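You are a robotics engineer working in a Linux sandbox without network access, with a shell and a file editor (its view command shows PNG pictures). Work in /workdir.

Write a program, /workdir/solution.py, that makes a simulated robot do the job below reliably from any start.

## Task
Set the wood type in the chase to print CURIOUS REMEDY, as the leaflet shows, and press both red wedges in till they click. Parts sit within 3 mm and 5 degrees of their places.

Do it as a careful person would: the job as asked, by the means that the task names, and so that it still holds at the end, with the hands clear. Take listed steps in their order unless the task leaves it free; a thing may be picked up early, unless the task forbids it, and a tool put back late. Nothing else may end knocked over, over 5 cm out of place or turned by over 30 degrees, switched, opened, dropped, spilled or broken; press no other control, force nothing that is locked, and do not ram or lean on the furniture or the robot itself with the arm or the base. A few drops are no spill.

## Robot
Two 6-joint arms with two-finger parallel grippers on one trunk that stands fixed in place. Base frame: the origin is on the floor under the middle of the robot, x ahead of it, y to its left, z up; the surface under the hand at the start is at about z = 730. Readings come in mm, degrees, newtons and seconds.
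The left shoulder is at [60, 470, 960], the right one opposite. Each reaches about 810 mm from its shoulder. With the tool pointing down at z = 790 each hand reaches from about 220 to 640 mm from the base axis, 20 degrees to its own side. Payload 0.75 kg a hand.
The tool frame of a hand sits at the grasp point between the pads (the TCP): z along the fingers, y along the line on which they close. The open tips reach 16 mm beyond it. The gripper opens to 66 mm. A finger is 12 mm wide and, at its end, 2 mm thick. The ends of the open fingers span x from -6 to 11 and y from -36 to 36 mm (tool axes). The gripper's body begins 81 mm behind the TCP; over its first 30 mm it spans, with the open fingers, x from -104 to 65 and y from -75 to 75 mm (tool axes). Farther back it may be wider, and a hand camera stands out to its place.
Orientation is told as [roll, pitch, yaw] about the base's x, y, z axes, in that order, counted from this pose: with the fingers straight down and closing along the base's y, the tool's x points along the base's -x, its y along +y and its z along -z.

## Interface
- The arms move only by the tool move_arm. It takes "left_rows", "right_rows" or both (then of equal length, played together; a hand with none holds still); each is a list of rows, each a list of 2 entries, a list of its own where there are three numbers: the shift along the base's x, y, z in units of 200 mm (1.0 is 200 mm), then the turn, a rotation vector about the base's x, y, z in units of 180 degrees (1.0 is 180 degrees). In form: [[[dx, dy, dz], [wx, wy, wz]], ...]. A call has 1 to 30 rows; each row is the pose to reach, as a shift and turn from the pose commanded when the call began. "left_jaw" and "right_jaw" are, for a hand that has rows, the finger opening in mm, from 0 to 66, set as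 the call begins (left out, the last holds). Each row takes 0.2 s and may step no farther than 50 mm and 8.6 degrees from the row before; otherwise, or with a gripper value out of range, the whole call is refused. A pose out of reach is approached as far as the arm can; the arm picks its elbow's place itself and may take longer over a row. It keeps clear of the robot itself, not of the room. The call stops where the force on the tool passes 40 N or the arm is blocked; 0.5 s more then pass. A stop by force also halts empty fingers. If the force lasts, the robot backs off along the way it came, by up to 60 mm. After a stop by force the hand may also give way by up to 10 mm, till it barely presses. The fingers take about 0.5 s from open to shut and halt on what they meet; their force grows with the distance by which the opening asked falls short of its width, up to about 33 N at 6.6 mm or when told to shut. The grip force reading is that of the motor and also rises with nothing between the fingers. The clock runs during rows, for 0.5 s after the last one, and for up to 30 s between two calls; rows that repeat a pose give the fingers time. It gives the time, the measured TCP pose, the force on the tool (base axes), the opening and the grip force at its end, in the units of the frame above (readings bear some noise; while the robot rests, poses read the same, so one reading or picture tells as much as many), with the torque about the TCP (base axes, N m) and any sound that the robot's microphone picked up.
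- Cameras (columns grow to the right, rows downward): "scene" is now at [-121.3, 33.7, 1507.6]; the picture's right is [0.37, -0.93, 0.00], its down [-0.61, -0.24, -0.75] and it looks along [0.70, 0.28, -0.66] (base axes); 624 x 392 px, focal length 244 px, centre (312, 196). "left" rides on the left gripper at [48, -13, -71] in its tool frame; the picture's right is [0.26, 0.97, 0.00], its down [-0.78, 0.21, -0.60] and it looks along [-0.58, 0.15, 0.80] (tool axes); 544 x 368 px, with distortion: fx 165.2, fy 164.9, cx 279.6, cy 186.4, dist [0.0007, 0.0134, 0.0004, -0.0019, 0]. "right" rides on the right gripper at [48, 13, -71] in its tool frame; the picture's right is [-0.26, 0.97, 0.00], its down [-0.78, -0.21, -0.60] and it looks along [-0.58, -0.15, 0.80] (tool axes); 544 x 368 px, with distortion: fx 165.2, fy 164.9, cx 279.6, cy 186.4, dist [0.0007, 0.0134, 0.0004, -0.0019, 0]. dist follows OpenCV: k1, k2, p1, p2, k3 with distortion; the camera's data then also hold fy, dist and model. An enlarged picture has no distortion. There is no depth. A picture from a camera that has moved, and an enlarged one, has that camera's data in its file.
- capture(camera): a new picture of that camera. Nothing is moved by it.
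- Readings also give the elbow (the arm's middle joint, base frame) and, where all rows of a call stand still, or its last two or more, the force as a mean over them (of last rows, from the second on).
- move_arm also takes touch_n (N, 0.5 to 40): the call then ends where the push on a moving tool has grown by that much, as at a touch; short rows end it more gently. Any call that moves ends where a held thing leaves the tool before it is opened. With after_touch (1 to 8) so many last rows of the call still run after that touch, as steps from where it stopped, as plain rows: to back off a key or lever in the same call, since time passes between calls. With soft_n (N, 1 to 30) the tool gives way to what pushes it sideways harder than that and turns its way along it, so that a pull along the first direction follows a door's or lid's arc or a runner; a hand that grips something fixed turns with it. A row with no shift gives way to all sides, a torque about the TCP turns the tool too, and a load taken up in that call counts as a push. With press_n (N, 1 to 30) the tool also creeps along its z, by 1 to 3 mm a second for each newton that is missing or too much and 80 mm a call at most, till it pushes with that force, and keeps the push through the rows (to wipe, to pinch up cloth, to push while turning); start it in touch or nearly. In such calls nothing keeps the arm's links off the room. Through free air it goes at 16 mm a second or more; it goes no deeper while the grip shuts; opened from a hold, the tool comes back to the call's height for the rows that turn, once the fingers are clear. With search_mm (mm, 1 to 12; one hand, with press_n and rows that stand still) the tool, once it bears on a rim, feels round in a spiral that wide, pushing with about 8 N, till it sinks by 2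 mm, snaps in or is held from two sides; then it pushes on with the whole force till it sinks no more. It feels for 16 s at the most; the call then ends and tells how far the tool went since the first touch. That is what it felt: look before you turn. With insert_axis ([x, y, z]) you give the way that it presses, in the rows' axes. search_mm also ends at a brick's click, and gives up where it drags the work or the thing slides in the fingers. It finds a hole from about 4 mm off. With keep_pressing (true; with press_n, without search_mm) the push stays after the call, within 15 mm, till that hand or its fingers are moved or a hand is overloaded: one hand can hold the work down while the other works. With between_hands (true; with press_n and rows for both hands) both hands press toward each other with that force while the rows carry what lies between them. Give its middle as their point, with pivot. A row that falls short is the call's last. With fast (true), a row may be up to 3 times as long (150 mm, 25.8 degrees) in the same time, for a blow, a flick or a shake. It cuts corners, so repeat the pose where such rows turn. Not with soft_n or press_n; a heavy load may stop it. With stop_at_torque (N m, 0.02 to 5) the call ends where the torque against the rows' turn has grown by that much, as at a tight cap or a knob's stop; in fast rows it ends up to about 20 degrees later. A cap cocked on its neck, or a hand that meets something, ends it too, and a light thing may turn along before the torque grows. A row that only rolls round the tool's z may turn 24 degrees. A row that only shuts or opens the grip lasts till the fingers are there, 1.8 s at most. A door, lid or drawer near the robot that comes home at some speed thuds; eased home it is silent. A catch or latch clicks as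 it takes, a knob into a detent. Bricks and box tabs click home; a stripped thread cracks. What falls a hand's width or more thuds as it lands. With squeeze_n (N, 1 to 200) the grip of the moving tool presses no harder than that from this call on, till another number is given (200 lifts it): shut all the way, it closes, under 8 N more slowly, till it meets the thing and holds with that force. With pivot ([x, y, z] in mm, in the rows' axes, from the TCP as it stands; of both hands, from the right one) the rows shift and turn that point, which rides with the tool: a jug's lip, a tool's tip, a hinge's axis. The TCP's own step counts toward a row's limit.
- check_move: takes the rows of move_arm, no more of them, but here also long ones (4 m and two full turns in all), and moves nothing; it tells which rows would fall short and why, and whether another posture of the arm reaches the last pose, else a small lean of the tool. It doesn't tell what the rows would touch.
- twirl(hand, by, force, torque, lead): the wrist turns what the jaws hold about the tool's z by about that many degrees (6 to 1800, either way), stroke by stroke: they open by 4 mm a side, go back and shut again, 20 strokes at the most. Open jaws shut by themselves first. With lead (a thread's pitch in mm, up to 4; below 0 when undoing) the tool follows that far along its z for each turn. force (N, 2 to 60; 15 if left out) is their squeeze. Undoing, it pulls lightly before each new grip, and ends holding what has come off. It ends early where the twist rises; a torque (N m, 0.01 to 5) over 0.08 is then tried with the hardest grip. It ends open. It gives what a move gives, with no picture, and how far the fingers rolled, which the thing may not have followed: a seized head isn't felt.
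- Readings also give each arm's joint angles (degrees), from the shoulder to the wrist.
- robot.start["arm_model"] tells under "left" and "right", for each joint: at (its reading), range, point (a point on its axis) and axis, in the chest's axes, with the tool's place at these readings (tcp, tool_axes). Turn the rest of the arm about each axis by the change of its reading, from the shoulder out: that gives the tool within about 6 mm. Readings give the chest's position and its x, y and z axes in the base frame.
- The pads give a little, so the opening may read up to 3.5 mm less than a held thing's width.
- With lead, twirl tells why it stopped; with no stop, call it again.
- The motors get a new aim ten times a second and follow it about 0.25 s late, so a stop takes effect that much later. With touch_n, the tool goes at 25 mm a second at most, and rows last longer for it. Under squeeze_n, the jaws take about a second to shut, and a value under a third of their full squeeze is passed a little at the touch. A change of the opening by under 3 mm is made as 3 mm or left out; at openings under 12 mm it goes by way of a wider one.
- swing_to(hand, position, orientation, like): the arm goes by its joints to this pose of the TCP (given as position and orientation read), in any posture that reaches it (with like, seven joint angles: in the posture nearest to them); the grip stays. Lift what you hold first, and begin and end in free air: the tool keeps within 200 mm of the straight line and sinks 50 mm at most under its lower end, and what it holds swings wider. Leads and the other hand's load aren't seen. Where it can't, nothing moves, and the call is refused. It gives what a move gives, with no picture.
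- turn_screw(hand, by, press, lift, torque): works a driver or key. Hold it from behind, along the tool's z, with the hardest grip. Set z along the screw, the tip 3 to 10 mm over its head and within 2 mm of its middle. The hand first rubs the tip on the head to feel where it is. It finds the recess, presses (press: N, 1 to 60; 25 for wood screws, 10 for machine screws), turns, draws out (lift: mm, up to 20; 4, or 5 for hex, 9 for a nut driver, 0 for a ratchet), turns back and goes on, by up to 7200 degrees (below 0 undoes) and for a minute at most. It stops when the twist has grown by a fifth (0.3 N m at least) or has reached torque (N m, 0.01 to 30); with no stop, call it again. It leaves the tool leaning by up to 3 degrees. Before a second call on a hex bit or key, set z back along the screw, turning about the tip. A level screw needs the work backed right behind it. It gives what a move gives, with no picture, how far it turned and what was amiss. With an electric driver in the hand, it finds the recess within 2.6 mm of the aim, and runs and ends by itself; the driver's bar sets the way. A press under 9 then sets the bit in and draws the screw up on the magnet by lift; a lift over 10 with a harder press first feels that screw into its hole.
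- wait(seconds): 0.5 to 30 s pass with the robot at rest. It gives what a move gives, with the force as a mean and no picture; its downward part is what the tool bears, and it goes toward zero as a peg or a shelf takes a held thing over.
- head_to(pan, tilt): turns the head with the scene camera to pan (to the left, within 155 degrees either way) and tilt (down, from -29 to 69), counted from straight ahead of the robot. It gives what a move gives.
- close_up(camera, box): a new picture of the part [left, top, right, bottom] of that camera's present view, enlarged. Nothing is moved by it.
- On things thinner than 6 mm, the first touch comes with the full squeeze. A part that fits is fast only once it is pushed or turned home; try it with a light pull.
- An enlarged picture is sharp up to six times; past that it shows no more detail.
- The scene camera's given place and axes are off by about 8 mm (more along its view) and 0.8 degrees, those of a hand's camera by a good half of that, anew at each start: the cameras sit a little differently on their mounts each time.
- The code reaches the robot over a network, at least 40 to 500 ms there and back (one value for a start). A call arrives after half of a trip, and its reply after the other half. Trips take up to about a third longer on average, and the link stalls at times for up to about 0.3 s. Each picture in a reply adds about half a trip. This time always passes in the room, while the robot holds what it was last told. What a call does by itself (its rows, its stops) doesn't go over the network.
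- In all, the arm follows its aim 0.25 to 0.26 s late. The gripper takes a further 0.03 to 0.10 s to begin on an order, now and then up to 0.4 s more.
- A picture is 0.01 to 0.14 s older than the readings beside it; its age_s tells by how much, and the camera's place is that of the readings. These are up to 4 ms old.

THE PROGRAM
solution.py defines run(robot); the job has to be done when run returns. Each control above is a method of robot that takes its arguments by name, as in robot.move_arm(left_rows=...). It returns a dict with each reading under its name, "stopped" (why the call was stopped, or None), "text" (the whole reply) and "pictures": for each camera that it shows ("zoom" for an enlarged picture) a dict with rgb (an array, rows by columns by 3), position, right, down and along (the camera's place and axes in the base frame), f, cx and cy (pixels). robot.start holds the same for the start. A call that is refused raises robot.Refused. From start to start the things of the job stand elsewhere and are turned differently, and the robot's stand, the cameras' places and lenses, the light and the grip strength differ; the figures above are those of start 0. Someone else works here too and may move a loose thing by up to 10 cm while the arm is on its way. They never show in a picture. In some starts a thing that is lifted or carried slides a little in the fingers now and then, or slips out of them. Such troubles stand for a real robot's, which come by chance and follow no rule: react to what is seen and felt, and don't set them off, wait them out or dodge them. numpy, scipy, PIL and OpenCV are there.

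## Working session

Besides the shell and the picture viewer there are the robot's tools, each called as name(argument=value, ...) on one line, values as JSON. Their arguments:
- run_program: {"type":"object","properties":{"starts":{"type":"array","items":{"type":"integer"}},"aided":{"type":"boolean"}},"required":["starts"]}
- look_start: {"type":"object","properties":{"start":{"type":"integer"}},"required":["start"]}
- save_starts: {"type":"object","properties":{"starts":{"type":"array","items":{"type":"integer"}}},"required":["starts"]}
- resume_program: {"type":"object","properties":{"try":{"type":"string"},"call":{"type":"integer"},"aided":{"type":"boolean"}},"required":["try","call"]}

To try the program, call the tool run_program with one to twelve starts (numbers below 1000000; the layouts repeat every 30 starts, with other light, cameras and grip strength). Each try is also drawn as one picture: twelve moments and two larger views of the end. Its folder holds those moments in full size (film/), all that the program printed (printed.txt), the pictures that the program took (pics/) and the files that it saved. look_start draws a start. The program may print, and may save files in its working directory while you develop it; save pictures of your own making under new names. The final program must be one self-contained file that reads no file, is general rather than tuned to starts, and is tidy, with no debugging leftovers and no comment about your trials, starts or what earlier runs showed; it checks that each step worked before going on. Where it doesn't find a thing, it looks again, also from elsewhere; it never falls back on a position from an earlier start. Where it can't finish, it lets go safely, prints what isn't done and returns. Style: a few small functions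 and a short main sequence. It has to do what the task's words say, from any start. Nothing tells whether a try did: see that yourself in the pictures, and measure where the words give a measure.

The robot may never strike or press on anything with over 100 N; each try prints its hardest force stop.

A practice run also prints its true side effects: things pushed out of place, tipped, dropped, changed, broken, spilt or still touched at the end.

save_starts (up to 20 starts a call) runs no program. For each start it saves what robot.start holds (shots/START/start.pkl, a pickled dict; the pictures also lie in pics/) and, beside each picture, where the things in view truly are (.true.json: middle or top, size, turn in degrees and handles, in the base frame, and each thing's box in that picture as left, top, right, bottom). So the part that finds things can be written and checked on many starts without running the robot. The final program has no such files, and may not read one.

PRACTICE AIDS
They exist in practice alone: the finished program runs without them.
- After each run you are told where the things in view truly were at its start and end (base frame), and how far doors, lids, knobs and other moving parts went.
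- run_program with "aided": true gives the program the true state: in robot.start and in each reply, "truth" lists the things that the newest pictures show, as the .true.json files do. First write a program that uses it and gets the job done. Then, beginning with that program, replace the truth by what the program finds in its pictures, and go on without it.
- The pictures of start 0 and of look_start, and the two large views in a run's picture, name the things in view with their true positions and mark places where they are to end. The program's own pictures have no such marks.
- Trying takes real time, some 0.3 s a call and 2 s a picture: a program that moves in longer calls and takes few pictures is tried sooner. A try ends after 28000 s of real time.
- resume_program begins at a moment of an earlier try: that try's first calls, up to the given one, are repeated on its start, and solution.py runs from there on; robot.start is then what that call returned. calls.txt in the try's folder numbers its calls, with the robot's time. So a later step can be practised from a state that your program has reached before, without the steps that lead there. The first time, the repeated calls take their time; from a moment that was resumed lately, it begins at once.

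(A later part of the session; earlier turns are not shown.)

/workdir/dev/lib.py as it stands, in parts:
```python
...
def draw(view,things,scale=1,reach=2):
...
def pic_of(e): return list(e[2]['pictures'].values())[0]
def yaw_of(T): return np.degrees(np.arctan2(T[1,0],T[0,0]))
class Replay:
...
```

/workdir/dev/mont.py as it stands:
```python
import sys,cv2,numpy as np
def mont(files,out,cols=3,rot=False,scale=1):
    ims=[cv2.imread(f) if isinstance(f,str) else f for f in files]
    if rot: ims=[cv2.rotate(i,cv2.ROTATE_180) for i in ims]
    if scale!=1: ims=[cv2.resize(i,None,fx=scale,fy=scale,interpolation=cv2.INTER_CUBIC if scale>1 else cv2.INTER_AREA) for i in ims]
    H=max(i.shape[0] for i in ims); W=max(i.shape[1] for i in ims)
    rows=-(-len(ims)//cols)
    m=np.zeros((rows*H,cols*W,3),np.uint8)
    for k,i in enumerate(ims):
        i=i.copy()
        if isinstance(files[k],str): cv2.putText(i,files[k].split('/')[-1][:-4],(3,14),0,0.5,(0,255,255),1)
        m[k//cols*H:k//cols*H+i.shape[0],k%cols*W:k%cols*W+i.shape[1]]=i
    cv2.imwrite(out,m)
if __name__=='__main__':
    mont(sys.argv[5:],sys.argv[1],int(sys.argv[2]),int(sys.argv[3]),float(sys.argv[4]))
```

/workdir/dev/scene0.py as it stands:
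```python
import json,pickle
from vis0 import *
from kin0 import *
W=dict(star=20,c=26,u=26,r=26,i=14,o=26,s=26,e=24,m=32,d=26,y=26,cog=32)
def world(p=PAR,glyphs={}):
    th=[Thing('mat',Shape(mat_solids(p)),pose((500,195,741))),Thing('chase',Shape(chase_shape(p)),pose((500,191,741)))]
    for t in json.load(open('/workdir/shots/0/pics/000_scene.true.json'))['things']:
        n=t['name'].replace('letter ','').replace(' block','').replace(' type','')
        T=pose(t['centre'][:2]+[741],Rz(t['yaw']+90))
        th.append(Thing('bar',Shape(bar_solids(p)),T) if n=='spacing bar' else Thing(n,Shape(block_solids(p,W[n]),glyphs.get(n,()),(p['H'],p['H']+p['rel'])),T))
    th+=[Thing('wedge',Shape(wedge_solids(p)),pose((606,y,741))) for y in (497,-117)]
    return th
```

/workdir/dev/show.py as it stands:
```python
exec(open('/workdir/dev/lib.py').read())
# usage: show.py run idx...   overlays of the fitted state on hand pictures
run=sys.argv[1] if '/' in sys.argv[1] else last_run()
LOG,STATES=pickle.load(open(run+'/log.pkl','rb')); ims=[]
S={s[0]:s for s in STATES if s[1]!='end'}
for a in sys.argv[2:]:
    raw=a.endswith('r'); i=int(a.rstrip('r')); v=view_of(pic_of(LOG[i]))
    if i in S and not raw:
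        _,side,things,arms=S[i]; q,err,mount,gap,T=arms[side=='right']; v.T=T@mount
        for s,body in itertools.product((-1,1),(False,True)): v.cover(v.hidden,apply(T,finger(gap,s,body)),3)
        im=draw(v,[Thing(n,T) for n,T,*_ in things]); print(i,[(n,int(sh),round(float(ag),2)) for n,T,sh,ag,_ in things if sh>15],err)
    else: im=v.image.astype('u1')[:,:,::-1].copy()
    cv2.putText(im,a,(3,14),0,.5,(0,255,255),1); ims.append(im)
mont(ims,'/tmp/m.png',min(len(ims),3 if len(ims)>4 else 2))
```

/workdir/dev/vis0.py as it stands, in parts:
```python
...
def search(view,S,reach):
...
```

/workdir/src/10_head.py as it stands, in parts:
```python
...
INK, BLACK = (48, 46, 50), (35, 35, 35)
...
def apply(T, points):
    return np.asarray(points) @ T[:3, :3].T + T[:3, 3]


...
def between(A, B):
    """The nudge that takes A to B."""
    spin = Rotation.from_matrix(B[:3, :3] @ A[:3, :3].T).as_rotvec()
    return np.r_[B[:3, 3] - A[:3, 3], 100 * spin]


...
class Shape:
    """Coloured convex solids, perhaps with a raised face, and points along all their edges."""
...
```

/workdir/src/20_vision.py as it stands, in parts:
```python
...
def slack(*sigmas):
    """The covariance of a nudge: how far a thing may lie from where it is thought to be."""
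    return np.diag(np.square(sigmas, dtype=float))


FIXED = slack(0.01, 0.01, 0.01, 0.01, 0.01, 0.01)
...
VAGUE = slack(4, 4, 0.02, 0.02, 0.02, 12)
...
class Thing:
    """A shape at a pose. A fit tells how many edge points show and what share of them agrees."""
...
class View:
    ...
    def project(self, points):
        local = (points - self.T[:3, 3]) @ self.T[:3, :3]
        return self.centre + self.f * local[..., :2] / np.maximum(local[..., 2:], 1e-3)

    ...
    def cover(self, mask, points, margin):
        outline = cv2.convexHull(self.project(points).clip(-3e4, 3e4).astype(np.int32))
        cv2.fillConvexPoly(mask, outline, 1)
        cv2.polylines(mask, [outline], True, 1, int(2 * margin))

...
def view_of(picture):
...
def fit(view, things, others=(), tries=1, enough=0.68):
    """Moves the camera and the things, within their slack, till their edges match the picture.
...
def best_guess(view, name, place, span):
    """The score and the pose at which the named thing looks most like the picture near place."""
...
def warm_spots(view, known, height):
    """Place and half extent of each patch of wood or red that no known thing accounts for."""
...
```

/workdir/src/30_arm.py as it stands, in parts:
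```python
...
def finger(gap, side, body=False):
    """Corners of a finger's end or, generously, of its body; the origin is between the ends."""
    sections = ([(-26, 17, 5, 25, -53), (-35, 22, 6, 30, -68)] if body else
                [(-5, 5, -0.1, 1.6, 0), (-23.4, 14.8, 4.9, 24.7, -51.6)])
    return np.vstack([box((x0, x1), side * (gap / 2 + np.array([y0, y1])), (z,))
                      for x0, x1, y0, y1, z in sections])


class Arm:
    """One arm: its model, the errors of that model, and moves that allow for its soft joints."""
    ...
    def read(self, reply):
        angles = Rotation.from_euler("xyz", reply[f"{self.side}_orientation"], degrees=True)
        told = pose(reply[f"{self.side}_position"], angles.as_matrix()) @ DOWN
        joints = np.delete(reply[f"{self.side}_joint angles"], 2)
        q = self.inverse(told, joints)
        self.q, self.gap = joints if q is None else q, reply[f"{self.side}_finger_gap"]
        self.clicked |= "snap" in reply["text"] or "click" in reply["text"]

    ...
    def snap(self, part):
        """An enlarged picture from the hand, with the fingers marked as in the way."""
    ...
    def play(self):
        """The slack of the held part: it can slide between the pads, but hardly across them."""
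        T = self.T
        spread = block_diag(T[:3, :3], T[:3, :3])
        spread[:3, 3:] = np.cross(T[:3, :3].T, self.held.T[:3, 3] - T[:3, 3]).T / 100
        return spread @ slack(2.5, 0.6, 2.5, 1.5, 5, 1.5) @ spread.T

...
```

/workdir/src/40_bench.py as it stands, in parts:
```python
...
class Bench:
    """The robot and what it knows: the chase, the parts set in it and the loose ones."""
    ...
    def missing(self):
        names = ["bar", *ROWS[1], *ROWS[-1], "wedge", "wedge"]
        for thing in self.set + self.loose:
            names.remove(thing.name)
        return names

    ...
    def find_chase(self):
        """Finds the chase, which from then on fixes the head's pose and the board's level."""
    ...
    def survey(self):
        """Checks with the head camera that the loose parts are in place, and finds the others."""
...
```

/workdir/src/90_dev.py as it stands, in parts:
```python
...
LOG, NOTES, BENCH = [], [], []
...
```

```bash
cd /workdir && for s in 9 10 11 13 14; do echo == $s; grep -c LEG runs/021_start$s/notes.txt; grep "MISHAP\|missing \['\|cpu" runs/021_start$s/notes.txt | cut -c1-150; done; echo; sed -n '/LEG M/,$p' runs/021_start9/notes.txt | cut -c1-150
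```

```text
== 9
21
  16 missing ['wedge']
  25 MISHAP the bar is not where it should be
  35 missing ['wedge']
  84 MISHAP the R is not where it was
  91 missing ['wedge']
 197 MISHAP the M is not where it should be
 208 missing ['wedge']
 216 MISHAP the M is not where it should be
 227 missing ['wedge']
 235 MISHAP the M is not where it should be
 246 missing ['wedge']
 254 MISHAP the M is not where it should be
 265 missing ['wedge']
 273 MISHAP the M is not where it should be
 284 missing ['wedge']
 284 MISHAP no M was found within reach
 289 missing ['wedge']
 289 MISHAP no M was found within reach
 294 missing ['wedge']
cpu 89
== 10
26
  16 missing ['wedge']
  33 MISHAP the star is not where it was
 190 MISHAP the M is not where it should be
 209 MISHAP the M is not where it should be
 228 MISHAP the M is not where it should be
 247 MISHAP the M is not where it should be
 266 MISHAP the M is not where it should be
 285 MISHAP the M is not where it should be
 304 MISHAP the M is not where it should be
 323 MISHAP the M is not where it should be
 342 MISHAP the M is not where it should be
 361 MISHAP the M is not where it should be
 372 MISHAP no M was found within reach
 377 MISHAP no M was found within reach
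cpu 96
== 11
19
 170 MISHAP the left hand's picture does not fit
 189 MISHAP the M is not where it should be
 209 MISHAP the M is not where it should be
 228 MISHAP the M is not where it should be
 247 MISHAP the M is not where it should be
 258 MISHAP no M was found within reach
 263 MISHAP no M was found within reach
cpu 74
== 13
29
  19 MISHAP the bar is not where it was
 193 MISHAP the M is not where it should be
 210 MISHAP the M is not where it should be
 227 MISHAP the M is not where it should be
 245 MISHAP the M is not where it should be
 264 MISHAP the M is not where it should be
 283 MISHAP the M is not where it should be
 301 MISHAP the M is not where it should be
 318 MISHAP the M is not where it should be
 335 MISHAP the M is not where it should be
 353 MISHAP the M is not where it should be
 371 MISHAP the M is not where it should be
 388 MISHAP the M is not where it should be
 406 MISHAP the M is not where it should be
 424 MISHAP the M is not where it should be
cpu 133
== 14
30
  78 MISHAP the I is not where it was
 192 MISHAP the M is not where it should be
 211 MISHAP the M is not where it should be
 230 MISHAP the M is not where it should be
 249 MISHAP the M is not where it should be
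 267 MISHAP the M is not where it should be
 285 MISHAP the M is not where it should be
 303 MISHAP the M is not where it should be
 320 MISHAP the M is not where it should be
 338 MISHAP the M is not where it should be
 354 MISHAP the left arm was stopped: stopped in row 10 (left hand): the held thing left the tool; the commanded pose is now the measured one
 366 MISHAP the right hand's picture does not fit
 376 MISHAP the right hand's picture does not fit
 386 MISHAP the right hand's picture does not fit
 396 MISHAP the right hand's picture does not fit
cpu 126

 190 LEG M left 14.32 [593.  11. 742.] -> [500. 500. 742.] [ 0.7 -0.2 -0.7]
 192 find M 178 0.76
 193 down [-0.9  1.2  0.2  0.4  0.8  0.2]
 194 lifted 31.30 [-0.9  0.   0.2  0.4  0.8  0.2]
 197 MISHAP the M is not where it should be
 200 put [ 0.4 -0.9  5.3 -0.2 -0.7 -0.3]
 208 missing ['wedge']
 208 LEG M left 14.61 [593.1  10.  742. ] -> [500. 500. 742.] [ 0.7 -0.2 -0.7]
 211 find M 183 0.86
 212 down [-0.2  1.1 -0.5  0.3  0.4  0.3]
 213 lifted 31.70 [-0.2  0.  -0.5  0.3  0.4  0.3]
 216 MISHAP the M is not where it should be
 219 put [ 1.7 -1.   5.  -0.1 -0.4 -0.2]
 227 missing ['wedge']
 227 LEG M left 15.50 [593.2   7.3 742. ] -> [580. 425. 742.] [ 0.6 -0.3 -0.7]
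 230 find M 180 0.85
 231 down [-1.1  1.  -0.7  0.5  1.   0.5]
 232 lifted 32.70 [-1.1  0.  -0.7  0.5  1.   0.5]
 235 MISHAP the M is not where it should be
 238 put [ 1.6 -0.6  5.3 -0.6 -0.6  0.5]
 246 missing ['wedge']
 246 LEG M left 16.00 [594.3   5.7 742. ] -> [580. 425. 742.] [ 0.6 -0.3 -0.7]
 249 find M 181 0.88
 250 down [-0.3  0.3  0.   0.   0.4 -0.1]
 251 lifted 32.70 [-0.3  0.   0.   0.   0.4 -0.1]
 254 MISHAP the M is not where it should be
 257 put [ 1.2 -1.   4.7 -0.3 -0.3  0.1]
 265 missing ['wedge']
 265 LEG M left 16.85 [595.9   4.5 742. ] -> [600. 425. 742.] [ 0.7 -0.2 -0.7]
 268 find M 182 0.83
 269 down [ 1.2  0.8  0.1 -0.3  0.1  0.4]
 270 lifted 32.20 [ 1.2  0.   0.1 -0.3  0.1  0.4]
 273 MISHAP the M is not where it should be
 276 put [ 1.4 -2.1  5.9 -0.3 -1.1  0. ]
 284 missing ['wedge']
 284 MISHAP no M was found within reach
 289 missing ['wedge']
 289 MISHAP no M was found within reach
 294 missing ['wedge']
 294 END the M is not set: no M was found within reach
cpu 89
```

```bash
cd /workdir && cat > /tmp/t2.py <<'E'
exec(open('/workdir/dev/lib.py').read())
ims=[]
for s in (7,8,9):
    rb=Replay('runs/021_start%d'%s); a=Arm(rb,'left'); rb.i=3; a.read(rb.LOG[3][2]); m0=a.mount
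    view=a.snap([0,0,1,1]); view.hidden[:], view.T, view.slack = 0, a.mount, slack(5, 5, 5, 0.5, 0.5, 0.5)
    fingers = [Thing("fingers", np.eye(4), FIXED,Shape([(finger(a.gap, side), BLACK) for side in (-1, 1)]))]
    ims.append(draw(view,fingers))
    print(fit(view,fingers,tries=20,enough=.8),between(m0,view.T),a.gap)
    ims.append(draw(view,fingers))
mont(ims,'/tmp/m.png',2)
E
python3 /tmp/t2.py
```

```text
0.5850340136054422 [ 2.81 -0.43 -5.82 -0.32  0.24  0.17] 66.0
0.5918367346938775 [ 7.33 -5.24 -2.56 -0.09 -0.01  0.36] 66.0
0.9060402684563759 [ 3.7  -4.07 -3.5   0.18  0.21 -0.4 ] 66.0
```

View /tmp/m.png

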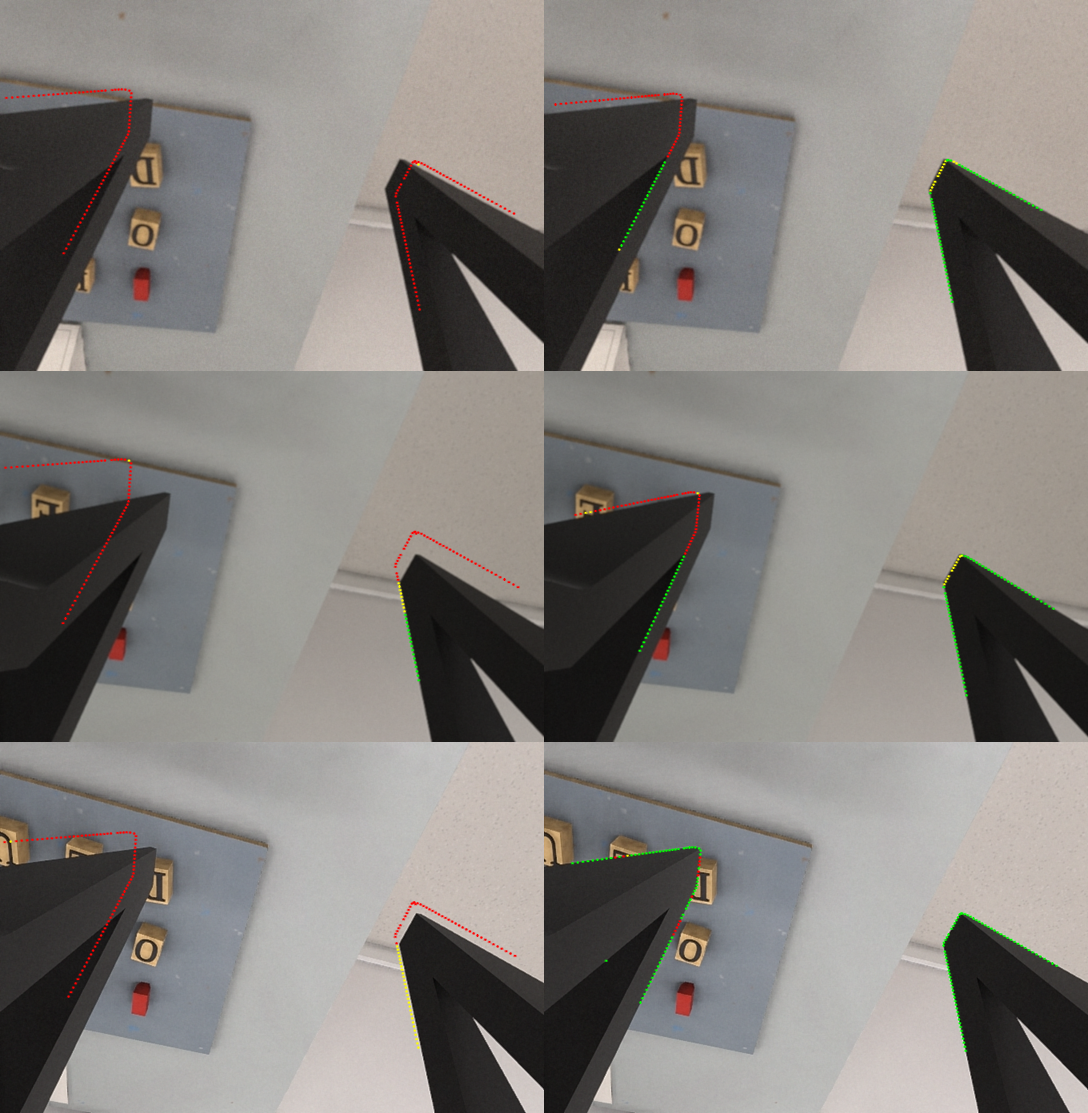

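```bash
cd /workdir && cat > /tmp/t3.py <<'E'
exec(open('/workdir/dev/lib.py').read())
ims=[]
def setup(run,upto=16):
    rb=Replay(run); b=Bench(rb); rb.i=8; b.find_chase(); 
    for a in b.arms: a.parked=True
    return rb,b
for s in (7,9,10,12):
    rb,b=setup('runs/021_start%d'%s)
    views=[]; hv=b.head_view
    def rec(*a): v=hv(*a); views.append(v); return v
    b.head_view=rec; b.survey(); print(s,b.missing(),[(t.T[:3,3],t.agrees,t.shown) for t in b.loose if t.name=='wedge'])
    for v in views:
        for place,span in warm_spots(v,b.loose,b.level+12):
            place[2]=b.level
            sc,n,T=best_guess(v,'wedge',place,span-10); t=Thing('wedge',T,VAGUE/4); fit(v,[t],b.things)
            if sc>0.55 and abs(place[1]-190)>150:
                print('  ',place,span,sc,t.agrees,t.shown)
                u=v.project(t.middle).astype(int); im=draw(v,[t],4); u=(u*4).clip(130,np.array(im.shape[1::-1])-130); ims.append(im[u[1]-130:u[1]+130,u[0]-130:u[0]+130])
    if s==12:
        rb.i=21; views.clear(); b.survey(); print(b.missing()); keep=views[:]
cv2.imwrite('/tmp/b.png',np.hstack([draw(v,b.things) for v in keep[2:4]]))
mont(ims,'/tmp/m.png',4)
E
python3 /tmp/t3.py
```

```text
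7 ['wedge'] [(array([620.47, 503.08, 742.49]), np.float64(0.6888888888888889), np.int64(45))]
9 ['wedge'] [(array([598.63, 490.58, 742.02]), np.float64(0.7), np.int64(40))]
10 ['wedge'] [(array([592.96, 502.42, 738.91]), np.float64(0.723404255319149), np.int64(47))]
12 ['wedge'] [(array([616.42, 494.07, 741.76]), np.float64(0.8085106382978723), np.int64(47))]
['bar', 'wedge']Traceback (most recent call last):
  File "/tmp/t3.py", line 22, in <module>
    mont(ims,'/tmp/m.png',4)
    ~~~~^^^^^^^^^^^^^^^^^^^^
  File "/workdir/dev/mont.py", line 6, in mont
    H=max(i.shape[0] for i in ims); W=max(i.shape[1] for i in ims)
ValueError: max() iterable argument is empty
```

View /tmp/m.png

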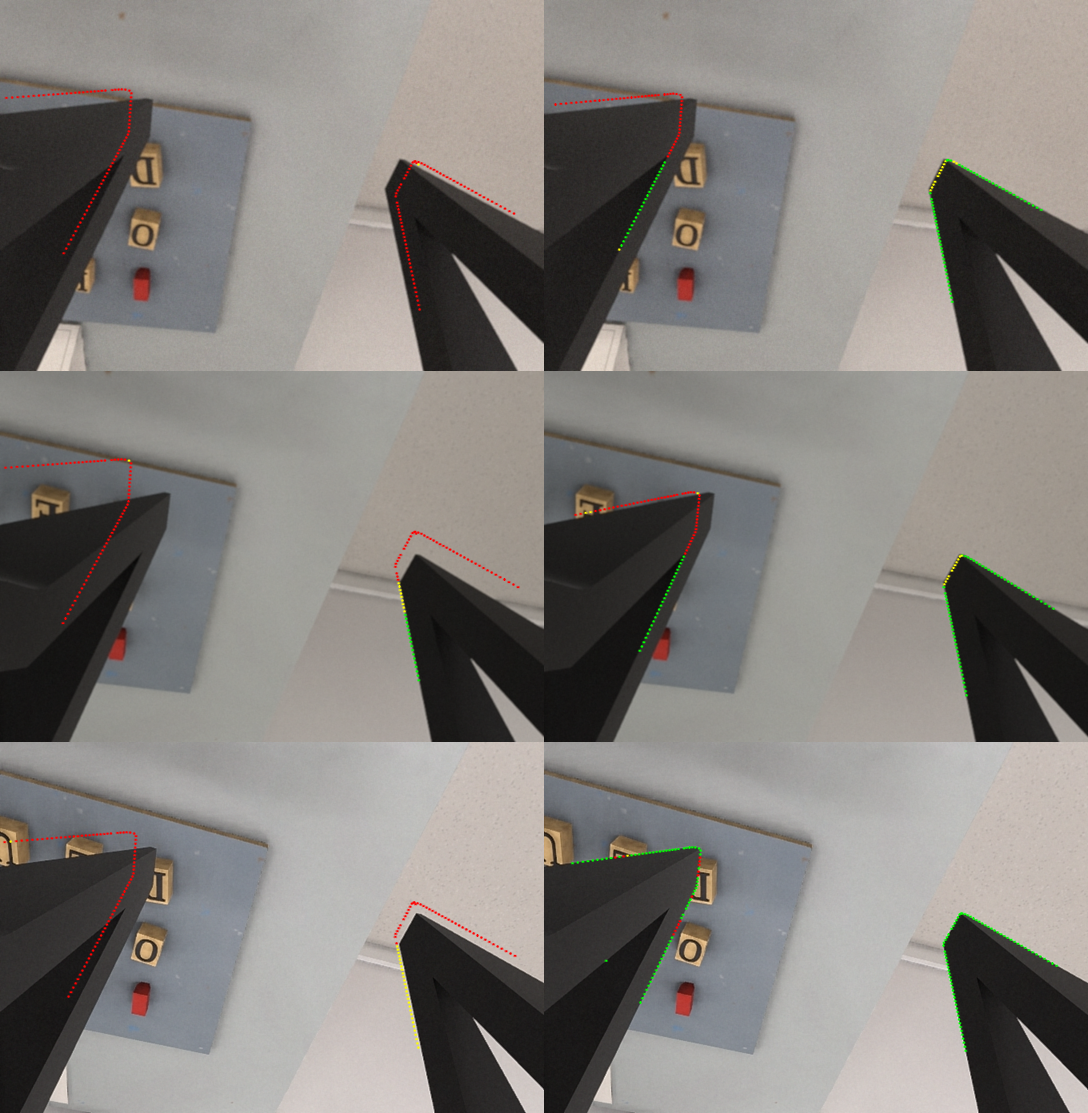

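View /tmp/b.png

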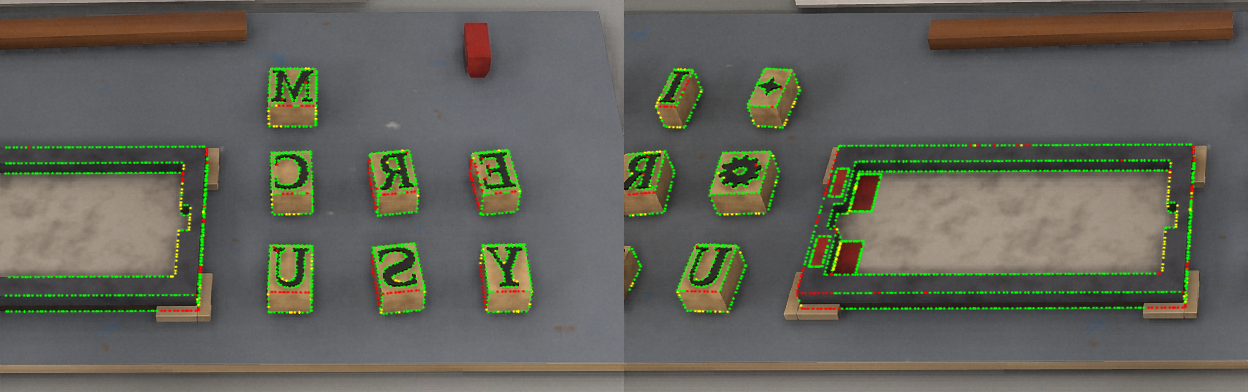

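```bash
cd /workdir && cat > /tmp/t3.py <<'E'
exec(open('/workdir/dev/lib.py').read())
ims=[]
def setup(run,upto=16):
    rb=Replay(run); b=Bench(rb); rb.i=8; b.find_chase(); 
    for a in b.arms: a.parked=True
    return rb,b
for s in (9,12):
    rb,b=setup('runs/021_start%d'%s)
    views=[]; hv=b.head_view
    def rec(*a): v=hv(*a); views.append(v); return v
    b.head_view=rec; b.survey()
    if s==12: rb.i=21; views.clear(); b.survey()
    for k,v in enumerate(views):
        for place,span in warm_spots(v,b.loose,b.level+12):
            place[2]=b.level
            if place[0]<600: continue
            n='bar' if span>60 else 'wedge'
            sc,n,T=best_guess(v,n,place,span-10 if n=='wedge' else 40); t=Thing(n,T,VAGUE/4); fit(v,[t],b.things)
            print(s,k,place,span,sc,t.agrees,t.shown,T[:3,3],yaw_of(T),v.project(apply(T,t.shape.corners)).min(0))
            u=v.project(t.middle).astype(int); im=draw(v,[t],3); u=(u*3).clip(130,np.array(im.shape[1::-1])-130); ims.append(im[u[1]-130:u[1]+130,u[0]-130:u[0]+130])
mont(ims,'/tmp/m.png',4)
E
python3 /tmp/t3.py
```

```text
9 1 [ 637.76 -119.78  742.02] 27.256592272052615 0.45889100432395935 0.1 40 [ 626.51 -123.53  742.02] 95.58844330584131 [128.27  78.67]
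9 2 [ 637.69 -119.72  742.02] 27.255600268446187 0.46698927879333496 0.1 40 [ 626.44 -123.47  742.02] 95.58844330584131 [442.73  78.67]
9 2 [727.99  83.25 742.02] 62.55697302925201 0.17454099655151367 0.22448979591836735 147 [725.23  44.57 742.02] 0.0 [132.79   6.31]
9 2 [733.29 251.18 742.02] 22.137307660627002 0.3587345480918884 0.047619047619047616 21 [724.54 251.18 742.02] 79.6570360882011 [-2.85 -0.34]
9 3 [728.07  82.84 742.02] 62.61538390280579 0.21301358938217163 0.32989690721649484 97 [725.31  44.16 742.02] 0.0 [447.73   6.32]
9 3 [733.54 286.67 742.02] 57.90193429471009 0.39828988909721375 0.0 37 [684.79 274.17 742.02] 87.6227396970212 [276.3   32.59]
9 4 [737.55 310.43 742.02] 34.59890418495689 0.3921182155609131 0.0 15 [732.55 295.43 742.02] 79.6570360882011 [576.21  -6.18]
12 1 [ 656.84 -115.13  741.76] 28.15547042217105 0.4689069092273712 0.4146341463414634 41 [ 654.34 -112.63  741.76] 7.965703608820109 [87.69 24.46]
12 2 [ 656.84 -115.31  741.76] 28.155655590456377 0.480137437582016 0.43902439024390244 41 [ 654.34 -112.81  741.76] 7.965703608820109 [457.34  24.46]
12 2 [678.5  138.02 741.76] 89.34586857457467 0.20808665454387665 0.6870748299319728 147 [681.27 143.55 741.76] 3.5000000000000004 [-40.61  10.54]
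12 3 [677.15 158.56 741.76] 110.16350664314119 0.2348136454820633 0.6826347305389222 167 [679.91 147.5  741.76] 3.5000000000000004 [317.86  10.46]
```

View /tmp/m.png

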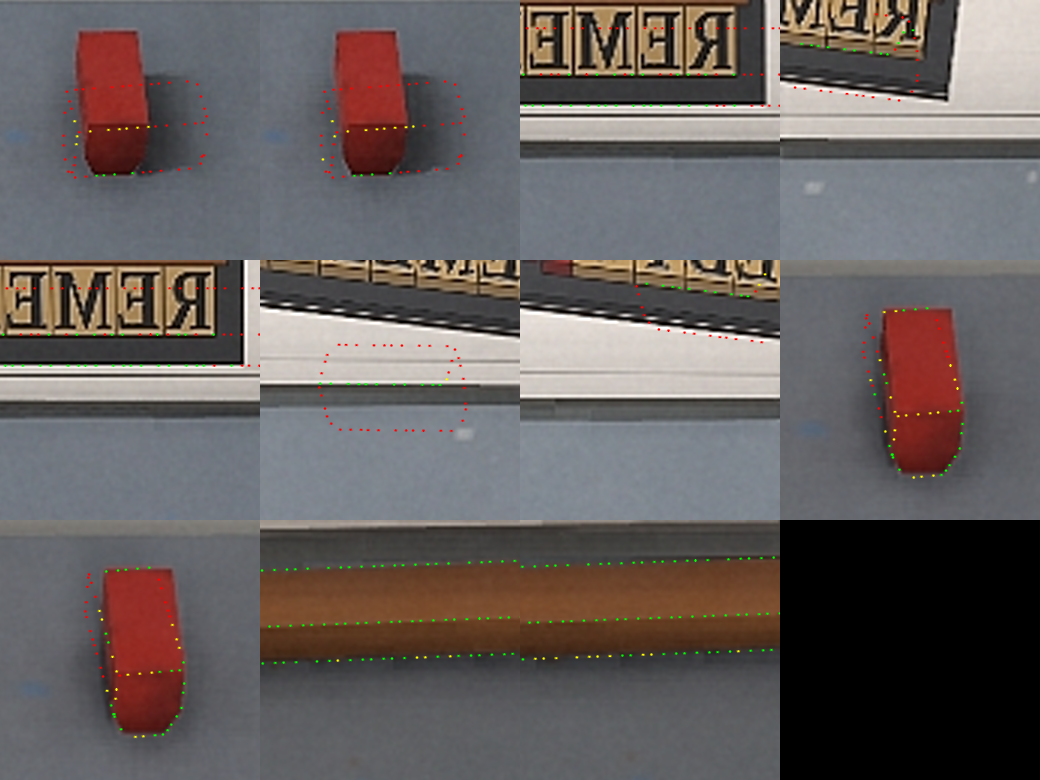

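```bash
cd /workdir && python3 - <<'E'
import re,glob,numpy as np
np.set_printoptions(precision=1,suppress=True,linewidth=170)
for s in (9,10,11,13,14):
    L=open('runs/021_start%d/notes.txt'%s).read().splitlines(); name=None; D={}
    for l in L:
        w=l.split()
        if len(w)<3: continue
        if w[1]=='LEG': name=w[2]+' '+w[3]
        if w[1] in('grip','near','sunk','home','left','put','stands','down') and not name.startswith('M'):
            v=np.array(re.search(r'\[(.*?)\]',l).group(1).split(),float)
            if not name.startswith('bar'): D.setdefault(w[1],[]).append(v)
            if w[1]=='grip' and (abs(v[:3]).max()>2.5 or abs(v[3:]).max()>3): print(s,name,l)
            if w[1]=='home' and v[2]>2: print(s,name,l)
    for k in ('down','near','sunk','home','left'): v=np.array(D[k]); print('   ',k,v.mean(0),v.std(0))
E
sed -n '/LEG M/,$p' runs/021_start14/notes.txt | cut -c1-150 | head -12; grep -h "LEG M" runs/021_start1[0134]/notes.txt | awk 'NR%6==1'; sed -n '/^ 345/,$p' runs/021_start14/notes.txt | cut -c1-150 | head -12; grep "find" runs/021_start14/notes.txt | head -12 | tr '\n' ';'
```

```text
    down [ 0.   0.1 -0.   0.1  0.1  0.2] [0.6 0.7 0.7 0.3 0.3 0.3]
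    near [ 2.8  6.2 27.7  0.  -3.   0. ] [3.9 0.5 0.8 0.3 4.2 0.2]
    sunk [-0.2  8.8  0.6  0.4  0.3  0.3] [0.6 1.1 0.3 0.4 0.2 0.2]
    home [ 0.2  0.7  0.6 -0.5  0.5  1. ] [0.5 1.8 0.3 0.3 0.3 0.5]
    left [0.2 0.4 0.8 0.2 0.1 0.3] [0.2 1.1 0.4 0.3 0.3 0.5]
    down [-0.2 -0.3  0.1 -0.1  0.1 -0.3] [0.9 0.8 1.1 0.2 0.4 0.2]
    near [ 2.6  6.2 28.   0.1 -3.1 -0.1] [3.9 1.1 1.2 0.5 4.2 0.3]
    sunk [0.2 8.9 0.4 0.5 0.1 0.1] [0.7 0.9 0.3 0.2 0.3 0.2]
    home [ 0.6  0.2  0.5 -0.6  0.4  1. ] [0.4 0.7 0.2 0.5 0.2 0.5]
    left [0.3 0.3 0.9 0.3 0.1 0.3] [0.2 0.2 0.3 0.5 0.3 0.4]
    down [-0.2 -0.1 -0.2  0.1 -0.1  0.1] [0.7 0.6 0.9 0.3 0.2 0.3]
    near [ 2.8  5.9 27.8 -0.  -3.  -0.1] [3.8 0.4 0.4 0.2 4.1 0.3]
    sunk [0.3 9.1 0.1 0.4 0.2 0.2] [0.6 1.2 0.4 0.4 0.2 0.2]
    home [ 0.4 -0.3  0.2 -0.6  0.3  0.7] [0.5 0.5 0.3 0.2 0.3 0.4]
    left [ 0.1  0.1  0.8  0.4 -0.1  0. ] [0.4 0.2 0.3 0.5 0.3 0.3]
    down [ 0.1  0.  -0.7  0.1 -0.  -0.1] [0.6 1.  1.3 0.4 0.3 0.2]
    near [ 3.1  5.8 27.6  0.1 -3.  -0. ] [3.9 0.5 1.  0.2 4.2 0.2]
    sunk [0.4 9.3 0.4 0.5 0.2 0.3] [0.9 1.3 0.4 0.3 0.3 0.2]
    home [ 0.6 -0.1  0.5 -0.5  0.5  1. ] [0.6 1.  0.4 0.2 0.1 0.5]
    left [-0.   0.3  0.8  0.3  0.   0.1] [0.3 0.8 0.3 0.3 0.3 0.6]
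    down [ 0.   0.2 -0.3  0.1  0.2 -0. ] [1.1 0.7 1.3 0.2 0.5 0.2]
    near [ 2.6  6.4 27.6  0.1 -3.1 -0. ] [3.7 0.8 1.2 0.3 4.1 0.2]
    sunk [0.4 9.2 0.4 0.5 0.2 0.2] [1.  1.  0.4 0.3 0.3 0.2]
    home [ 0.4  0.   0.5 -0.7  0.5  1.1] [0.8 1.2 0.3 0.1 0.2 0.3]
    left [0.1 0.4 0.8 0.2 0.  0.1] [0.2 0.9 0.4 0.2 0.2 0.3]
 185 LEG M left 13.99 [588.5  14.4 740.4] -> [460.  500.  740.3] [ 0.7 -0.2 -0.7]
 187 find M 179 0.80
 188 down [-0.2  1.6  0.  -0.2  0.6  0.4]
 189 lifted 31.00 [-0.3  0.   0.  -0.2  0.6  0.4]
 192 MISHAP the M is not where it should be
 195 put [ 0.5  0.2  2.5 -0.2 -0.2 -0.1]
 203 missing []
 203 LEG M left 14.00 [588.7  14.9 740.4] -> [440.  500.  740.3] [ 0.7 -0.2 -0.7]
 206 find M 179 0.83
 207 down [-1.1  1.3 -0.1  0.2  0.6  0.4]
 208 lifted 31.00 [-1.1  0.  -0.1  0.2  0.6  0.4]
 211 MISHAP the M is not where it should be
 183 LEG M left 13.33 [593.8  23.6 738.9] -> [520.  500.  738.9] [ 0.7 -0.2 -0.7]
 296 LEG M left 14.28 [592.3  15.3 738.9] -> [580.  450.  738.9] [ 0.7 -0.2 -0.7]
 200 LEG M left 14.35 [613.9  -1.5 738.1] -> [540.  475.  738.1] [ 0.7 -0.2 -0.7]
 237 LEG M left 11.30 [618.5   5.2 742.7] -> [540.  475.  742.7] [ 0.6 -0.2 -0.7]
 345 LEG M left 15.31 [622.8  -7.7 742.7] -> [480.  425.  742.7] [ 0.7 -0.2 -0.7]
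 203 LEG M left 14.00 [588.7  14.9 740.4] -> [440.  500.  740.3] [ 0.7 -0.2 -0.7]
 313 LEG M right 15.32 [586.9   3.9 740.4] -> [420.   25.  740.3] [ 0.6  0.3 -0.7]
 393 LEG M right 16.08 [589.4   6.5 740.4] -> [420.   25.  740.3] [ 0.6  0.3 -0.7]
  19 find bar 155 0.97;  21 find bar 204 0.83;  33 find star 82 0.95;  44 find C 124 0.73;  56 find U 128 0.91;  67 find R 135 0.87;  78 find I 91 0.00;  87 find I 99 0.85;  98 find I 88 0.85; 111 find O 128 0.80; 123 find U 130 0.96; 134 find S 134 0.91;
```

```bash
cd /workdir && python3 dev/show.py runs/021_start9 192 197 >/dev/null && cp /tmp/m.png /tmp/a.png && python3 dev/show.py runs/021_start13 193 210 > /dev/null; python3 -c "
import cv2,numpy as np
cv2.imwrite('/tmp/m.png',np.vstack([cv2.imread('/tmp/a.png'),cv2.imread('/tmp/m.png')]))"
```

```text
(no output)
```

View /tmp/m.png

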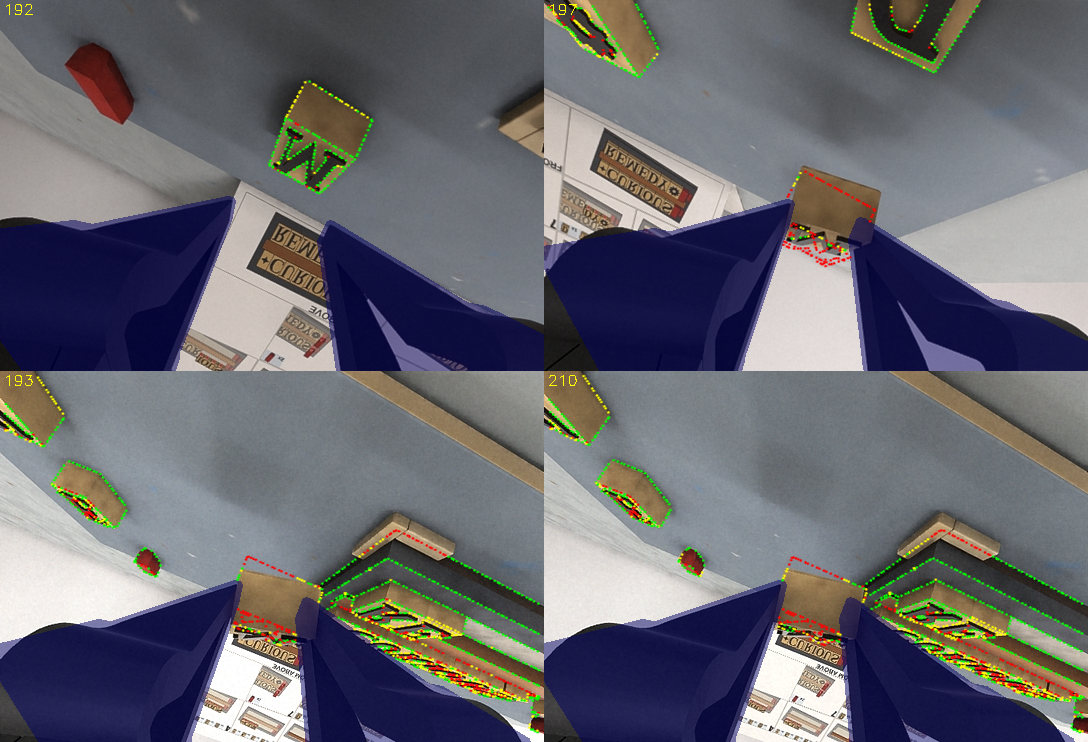

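```bash
cd /workdir && cat >> dev/lib.py <<'E'
def load(run):
    LOG,STATES=pickle.load(open(run+'/log.pkl','rb')); return LOG,{s[0]:s for s in STATES if s[1]!='end'}
def state_view(LOG,S,i):
    v=view_of(pic_of(LOG[i])); _,side,things,arms=S[i]; q,err,mount,gap,T=arms[side=='right']; v.T=T@mount; v.tips=T; v.gap=gap
    for s,body in itertools.product((-1,1),(False,True)): v.cover(v.hidden,apply(T,finger(gap,s,body)),3)
    return v,[Thing(n,T) for n,T,*_ in things]
def crop(im,u,h):
    u=np.array(u).astype(int).clip(h,np.array(im.shape[1::-1])-h); return im[u[1]-h:u[1]+h,u[0]-h:u[0]+h]
E
cat > /tmp/t4.py <<'E'
exec(open('/workdir/dev/lib.py').read())
ims=[]
for s,idx in ((9,(197,235)),(10,(190,304)),(11,(189,)),(13,(193,)),(14,(192,320))):
    LOG,S=load('runs/021_start%d'%s)
    for i in idx:
        v,things=state_view(LOG,S,i); M=[t for t in things if t.name=='M'][0]; T0=M.T
        M.slack=slack(4,4,4,15,15,15)
        g=inv(T0)@v.tips
        sh=fit(v,[M],[t for t in things if t is not M],tries=40,enough=.8)
        g2=inv(M.T)@v.tips
        print(s,i,v.gap,'%.2f'%sh,M.shown,'tips',g[:3,3],'y',g[:3,1],'z',g[:3,2],'|',g2[:3,3],g2[:3,1],g2[:3,2])
        ims.append(crop(draw(v,[M],2),2*v.project(M.middle),130))
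print([t for t in LOG[i][2]['truth'] if ' m ' in str(t)])
mont(ims,'/tmp/m.png',4)
E
python3 /tmp/t4.py
```

```text
9 197 31.1 0.68 120 tips [-1.75  1.47  8.7 ] y [-0.01  0.97 -0.25] z [ 0.7  -0.17 -0.69] | [ 1.36  0.11 12.42] [-0.01  1.   -0.05] [ 0.72 -0.03 -0.7 ]
9 235 32.7 0.78 133 tips [-0.55 -0.27 11.46] y [-0.01  0.94 -0.34] z [ 0.64 -0.26 -0.73] | [-0.12  0.05 13.53] [-0.    0.98 -0.21] [ 0.65 -0.15 -0.74]
10 190 30.9 0.63 117 tips [-0.15  0.52  9.63] y [-0.01  0.97 -0.26] z [ 0.71 -0.18 -0.69] | [ 0.2  -0.39 13.35] [ 0.    1.   -0.04] [ 0.84 -0.02 -0.54]
10 304 30.9 0.67 114 tips [-0.49 -0.15  9.98] y [-0.    0.97 -0.25] z [ 0.71 -0.18 -0.68] | [-1.61 -0.55 13.65] [ 0.04  1.   -0.04] [ 0.84 -0.05 -0.53]
11 189 31.1 0.66 133 tips [0.49 0.05 9.4 ] y [-0.01  0.97 -0.26] z [ 0.71 -0.18 -0.68] | [ 1.89 -0.13 11.51] [ 0.    1.   -0.05] [ 0.72 -0.04 -0.69]
13 193 30.9 0.61 98 tips [-0.01  0.21  8.09] y [ 0.    0.98 -0.17] z [ 0.71 -0.12 -0.7 ] | [1.75 0.26 7.17] [-0.01  1.    0.04] [ 0.78  0.03 -0.62]
14 192 31.0 0.48 109 tips [-1.22  0.78  8.68] y [-0.01  0.97 -0.26] z [ 0.7  -0.18 -0.69] | [ 1.86 -1.28  9.54] [ 0.08  1.   -0.05] [ 0.72 -0.09 -0.69]
14 320 31.9 0.69 127 tips [-1.93 -0.11 10.96] y [0.   0.94 0.34] z [ 0.64  0.26 -0.72] | [-1.74  0.12 14.15] [-0.03  0.99  0.14] [ 0.64  0.13 -0.76]
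[{'name': 'letter m block', 'centre': [437.0, 29.0, 795.0], 'size': [32.0, 36.0, 23.0], 'yaw': -91.0, 'tilt': 13, 'foot_top_z': [780.0, 810.0]}]
```

View /tmp/m.png

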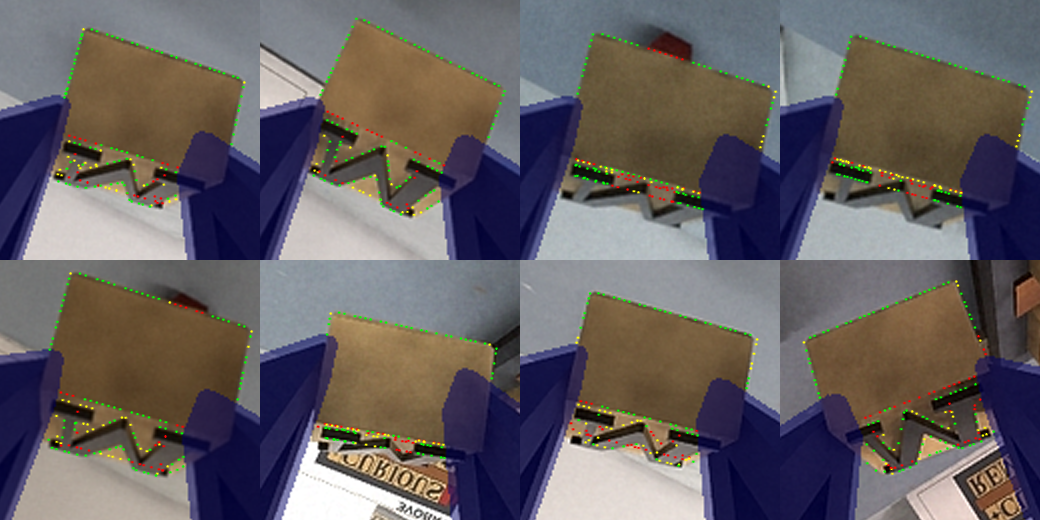

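```bash
cd /workdir && sed -n '/^ 16[0-9]/p;/^ 17[0-9]/p' runs/021_start11/notes.txt | cut -c1-140; sed -n '/^ 3[4-7][0-9]/p' runs/021_start14/notes.txt | cut -c1-140; sed -n '/^  1[6-9]/p;/^  2[0-9]/p' runs/021_start9/notes.txt | cut -c1-140; python3 - <<'E'
exec(open('/workdir/dev/lib.py').read())
ims=[]
for s,i in ((11,170),(14,366),(9,25),(12,19)):
    LOG,S=load('runs/021_start%d'%s); v,th=state_view(LOG,S,i); ims.append(draw(v,th))
mont(ims,'/tmp/m.png',2)
E
```

```text
 160 sunk [ 0.8  7.2  0.5 -0.2  0.   0.2]
 161 home [ 0.8 -0.3  0.6 -0.2  0.2  0.1]
 163 left [ 0.6 -0.2  0.9  0.5  0.6  0.4] 0.91 [0.8 0.3 1. ]
 163 LEG M left 13.38 [613.3   2.1 738.1] -> [560.  475.  738.1] [ 0.7 -0.2 -0.7]
 165 find M 198 0.84
 166 down [-1.   0.2 -0.   0.2  0.5 -0.1]
 167 lifted 31.10 [-1.   0.  -0.   0.2  0.5 -0.1]
 170 MISHAP the left hand's picture does not fit
 173 put [ 0.8 -2.   6.1 -0.2 -0.9 -0.2]
 341 put [ 3.2 -1.   8.2 -0.3 -0.8  0.3]
 349 missing []
 349 LEG M left 16.23 [590.8   9.6 740.4] -> [580.  400.  740.3] [ 0.6 -0.3 -0.7]
 352 find M 175 0.84
 353 down [-1.1 -0.2 -0.7  0.   0.6 -0. ]
 354 MISHAP the left arm was stopped: stopped in row 10 (left hand): the held thing left the tool; the commanded pose is now the measured on
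 363 missing []
 363 LEG M right 16.08 [589.4   6.5 740.4] -> [420.   25.  740.3] [ 0.6  0.3 -0.7]
 366 MISHAP the right hand's picture does not fit
 373 missing []
 373 LEG M right 16.08 [589.4   6.5 740.4] -> [420.   25.  740.3] [ 0.6  0.3 -0.7]
 376 MISHAP the right hand's picture does not fit
  16 missing ['wedge']
  16 LEG bar left 0.57 [611.4 190.7 742. ] -> [481.4 185.8 747.9] [ 0.  -0.3 -1. ]
  19 find bar 173 0.99
  19 LEG bar left 2.17 [610.7 190.8 742. ] -> [481.4 185.8 747.9] [ 0.  -0.4 -0.9]
  21 find bar 193 0.90
  22 down [-0.1  0.6 -0.5  0.1 -0.1 -0.5]
  23 lifted 18.90 [ 0.   0.6 -0.5  0.1 -0.  -0. ]
  25 MISHAP the bar is not where it should be
  27 put [ 0.3  1.1 -0.4  0.2 -0.5 -0.4]
```

View /tmp/m.png

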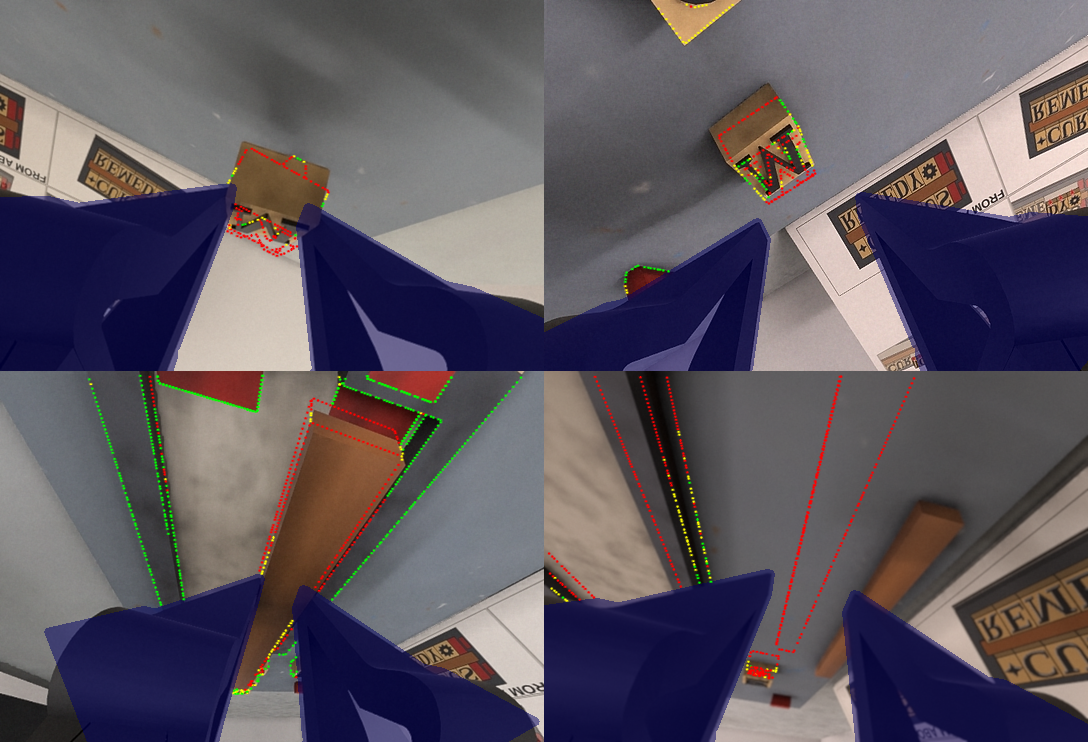

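```bash
cd /workdir && cat dev/evalfit.py | head -40; cat > /tmp/t5.py <<'E'
exec(open('/workdir/dev/lib.py').read())
LOG,S=load('runs/021_start9'); v,th=state_view(LOG,S,25); bar=[t for t in th if t.name=='bar'][0]; T0=bar.T
class A: T=v.tips; held=bar
bar.slack=Arm.play(A); print(fit(v,[bar],[t for t in th if t is not bar],tries=12),between(T0,bar.T),bar.shown)
a=draw(v,[th[0],bar],2)[:520,330:900]
LOG,S=load('runs/020_start3'); v,th=state_view(LOG,S,38); b=draw(v,th,3)[120:640,560:1130]
cv2.imwrite('/tmp/m.png',np.hstack([a,b]))
E
python3 /tmp/t5.py
```

```text
exec(open('/workdir/dev/lib.py').read())
import scene0
L=pickle.load(open('/workdir/runs/006_start0/log.pkl','rb')); p,th,VT=pickle.load(open('/workdir/dev/bundle.pkl','rb'))
from collections import defaultdict
def hand_view(i):
    v=view_of(pic_of(L[i])); v.T=VT[i][0]
    if L[i][1]['camera']!='scene':
        m=inv(TIP)@pose((53,-15 if i<70 else 9,-73 if i<70 else -66),np.array([[.26*(1 if i<70 else -1),.97,0],[-.78,.21*(1 if i<70 else -1),-.6],[-.58,.15*(1 if i<70 else -1),.8]]).T)
        for s,body in itertools.product((-1,1),(False,True)): v.cover(v.hidden,apply(v.T@inv(m),finger(66,s,body)),8)
    return v
IDX=[i for i in VT if L[i][0]=="close_up" and i not in(5,80,81) and i<85]
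def scene(): return [Thing(t.name.upper() if len(t.name)==1 else t.name,t.T) for t in th[1:]]
if __name__=='__main__':
  for hue in (.6,):
    rng=np.random.default_rng(0)
    HUE_FIRST=np.eye(3)-hue/3; A=defaultdict(list); D=defaultdict(list); conv=[]; tt=[]
    for i in IDX:
        v=hand_view(i); head=L[i][1]['camera']=='scene'
        things=scene(); T0=[t.T for t in things]
        fit(v,things)
        for t,T in zip(things,T0):
            k=('h ' if head else '')+('block' if t.shape.loops else t.name)
            if t.shown>40: A[k].append(t.agrees); D[k].append(norm(between(T,t.T)[:2]))
        if not head:
            for k in range(3):
                v.T=nudge(VT[i][0],rng.normal(size=6)*3); v.slack=slack(*[3]*6)
                for t,T in zip(things,T0): t.T=T
                t0=time.time(); sh=fit(v,things); tt.append(time.time()-t0); conv.append((norm(between(v.T,VT[i][0])),sh))
    conv=np.array(conv); ok=conv[:,0]<2.5
    print(hue,' '.join('%s %.2f/%.2f/%.2f;'%(k,np.min(A[k]),np.median(A[k]),np.median(D[k])) for k in sorted(A)),ok.mean(),np.mean(tt))
    print(np.sort(conv[ok,1])[:10],conv[~ok])
0.5257142857142857 [-0.19 -0.69  2.59 -0.83  0.15 -0.51] 175
```

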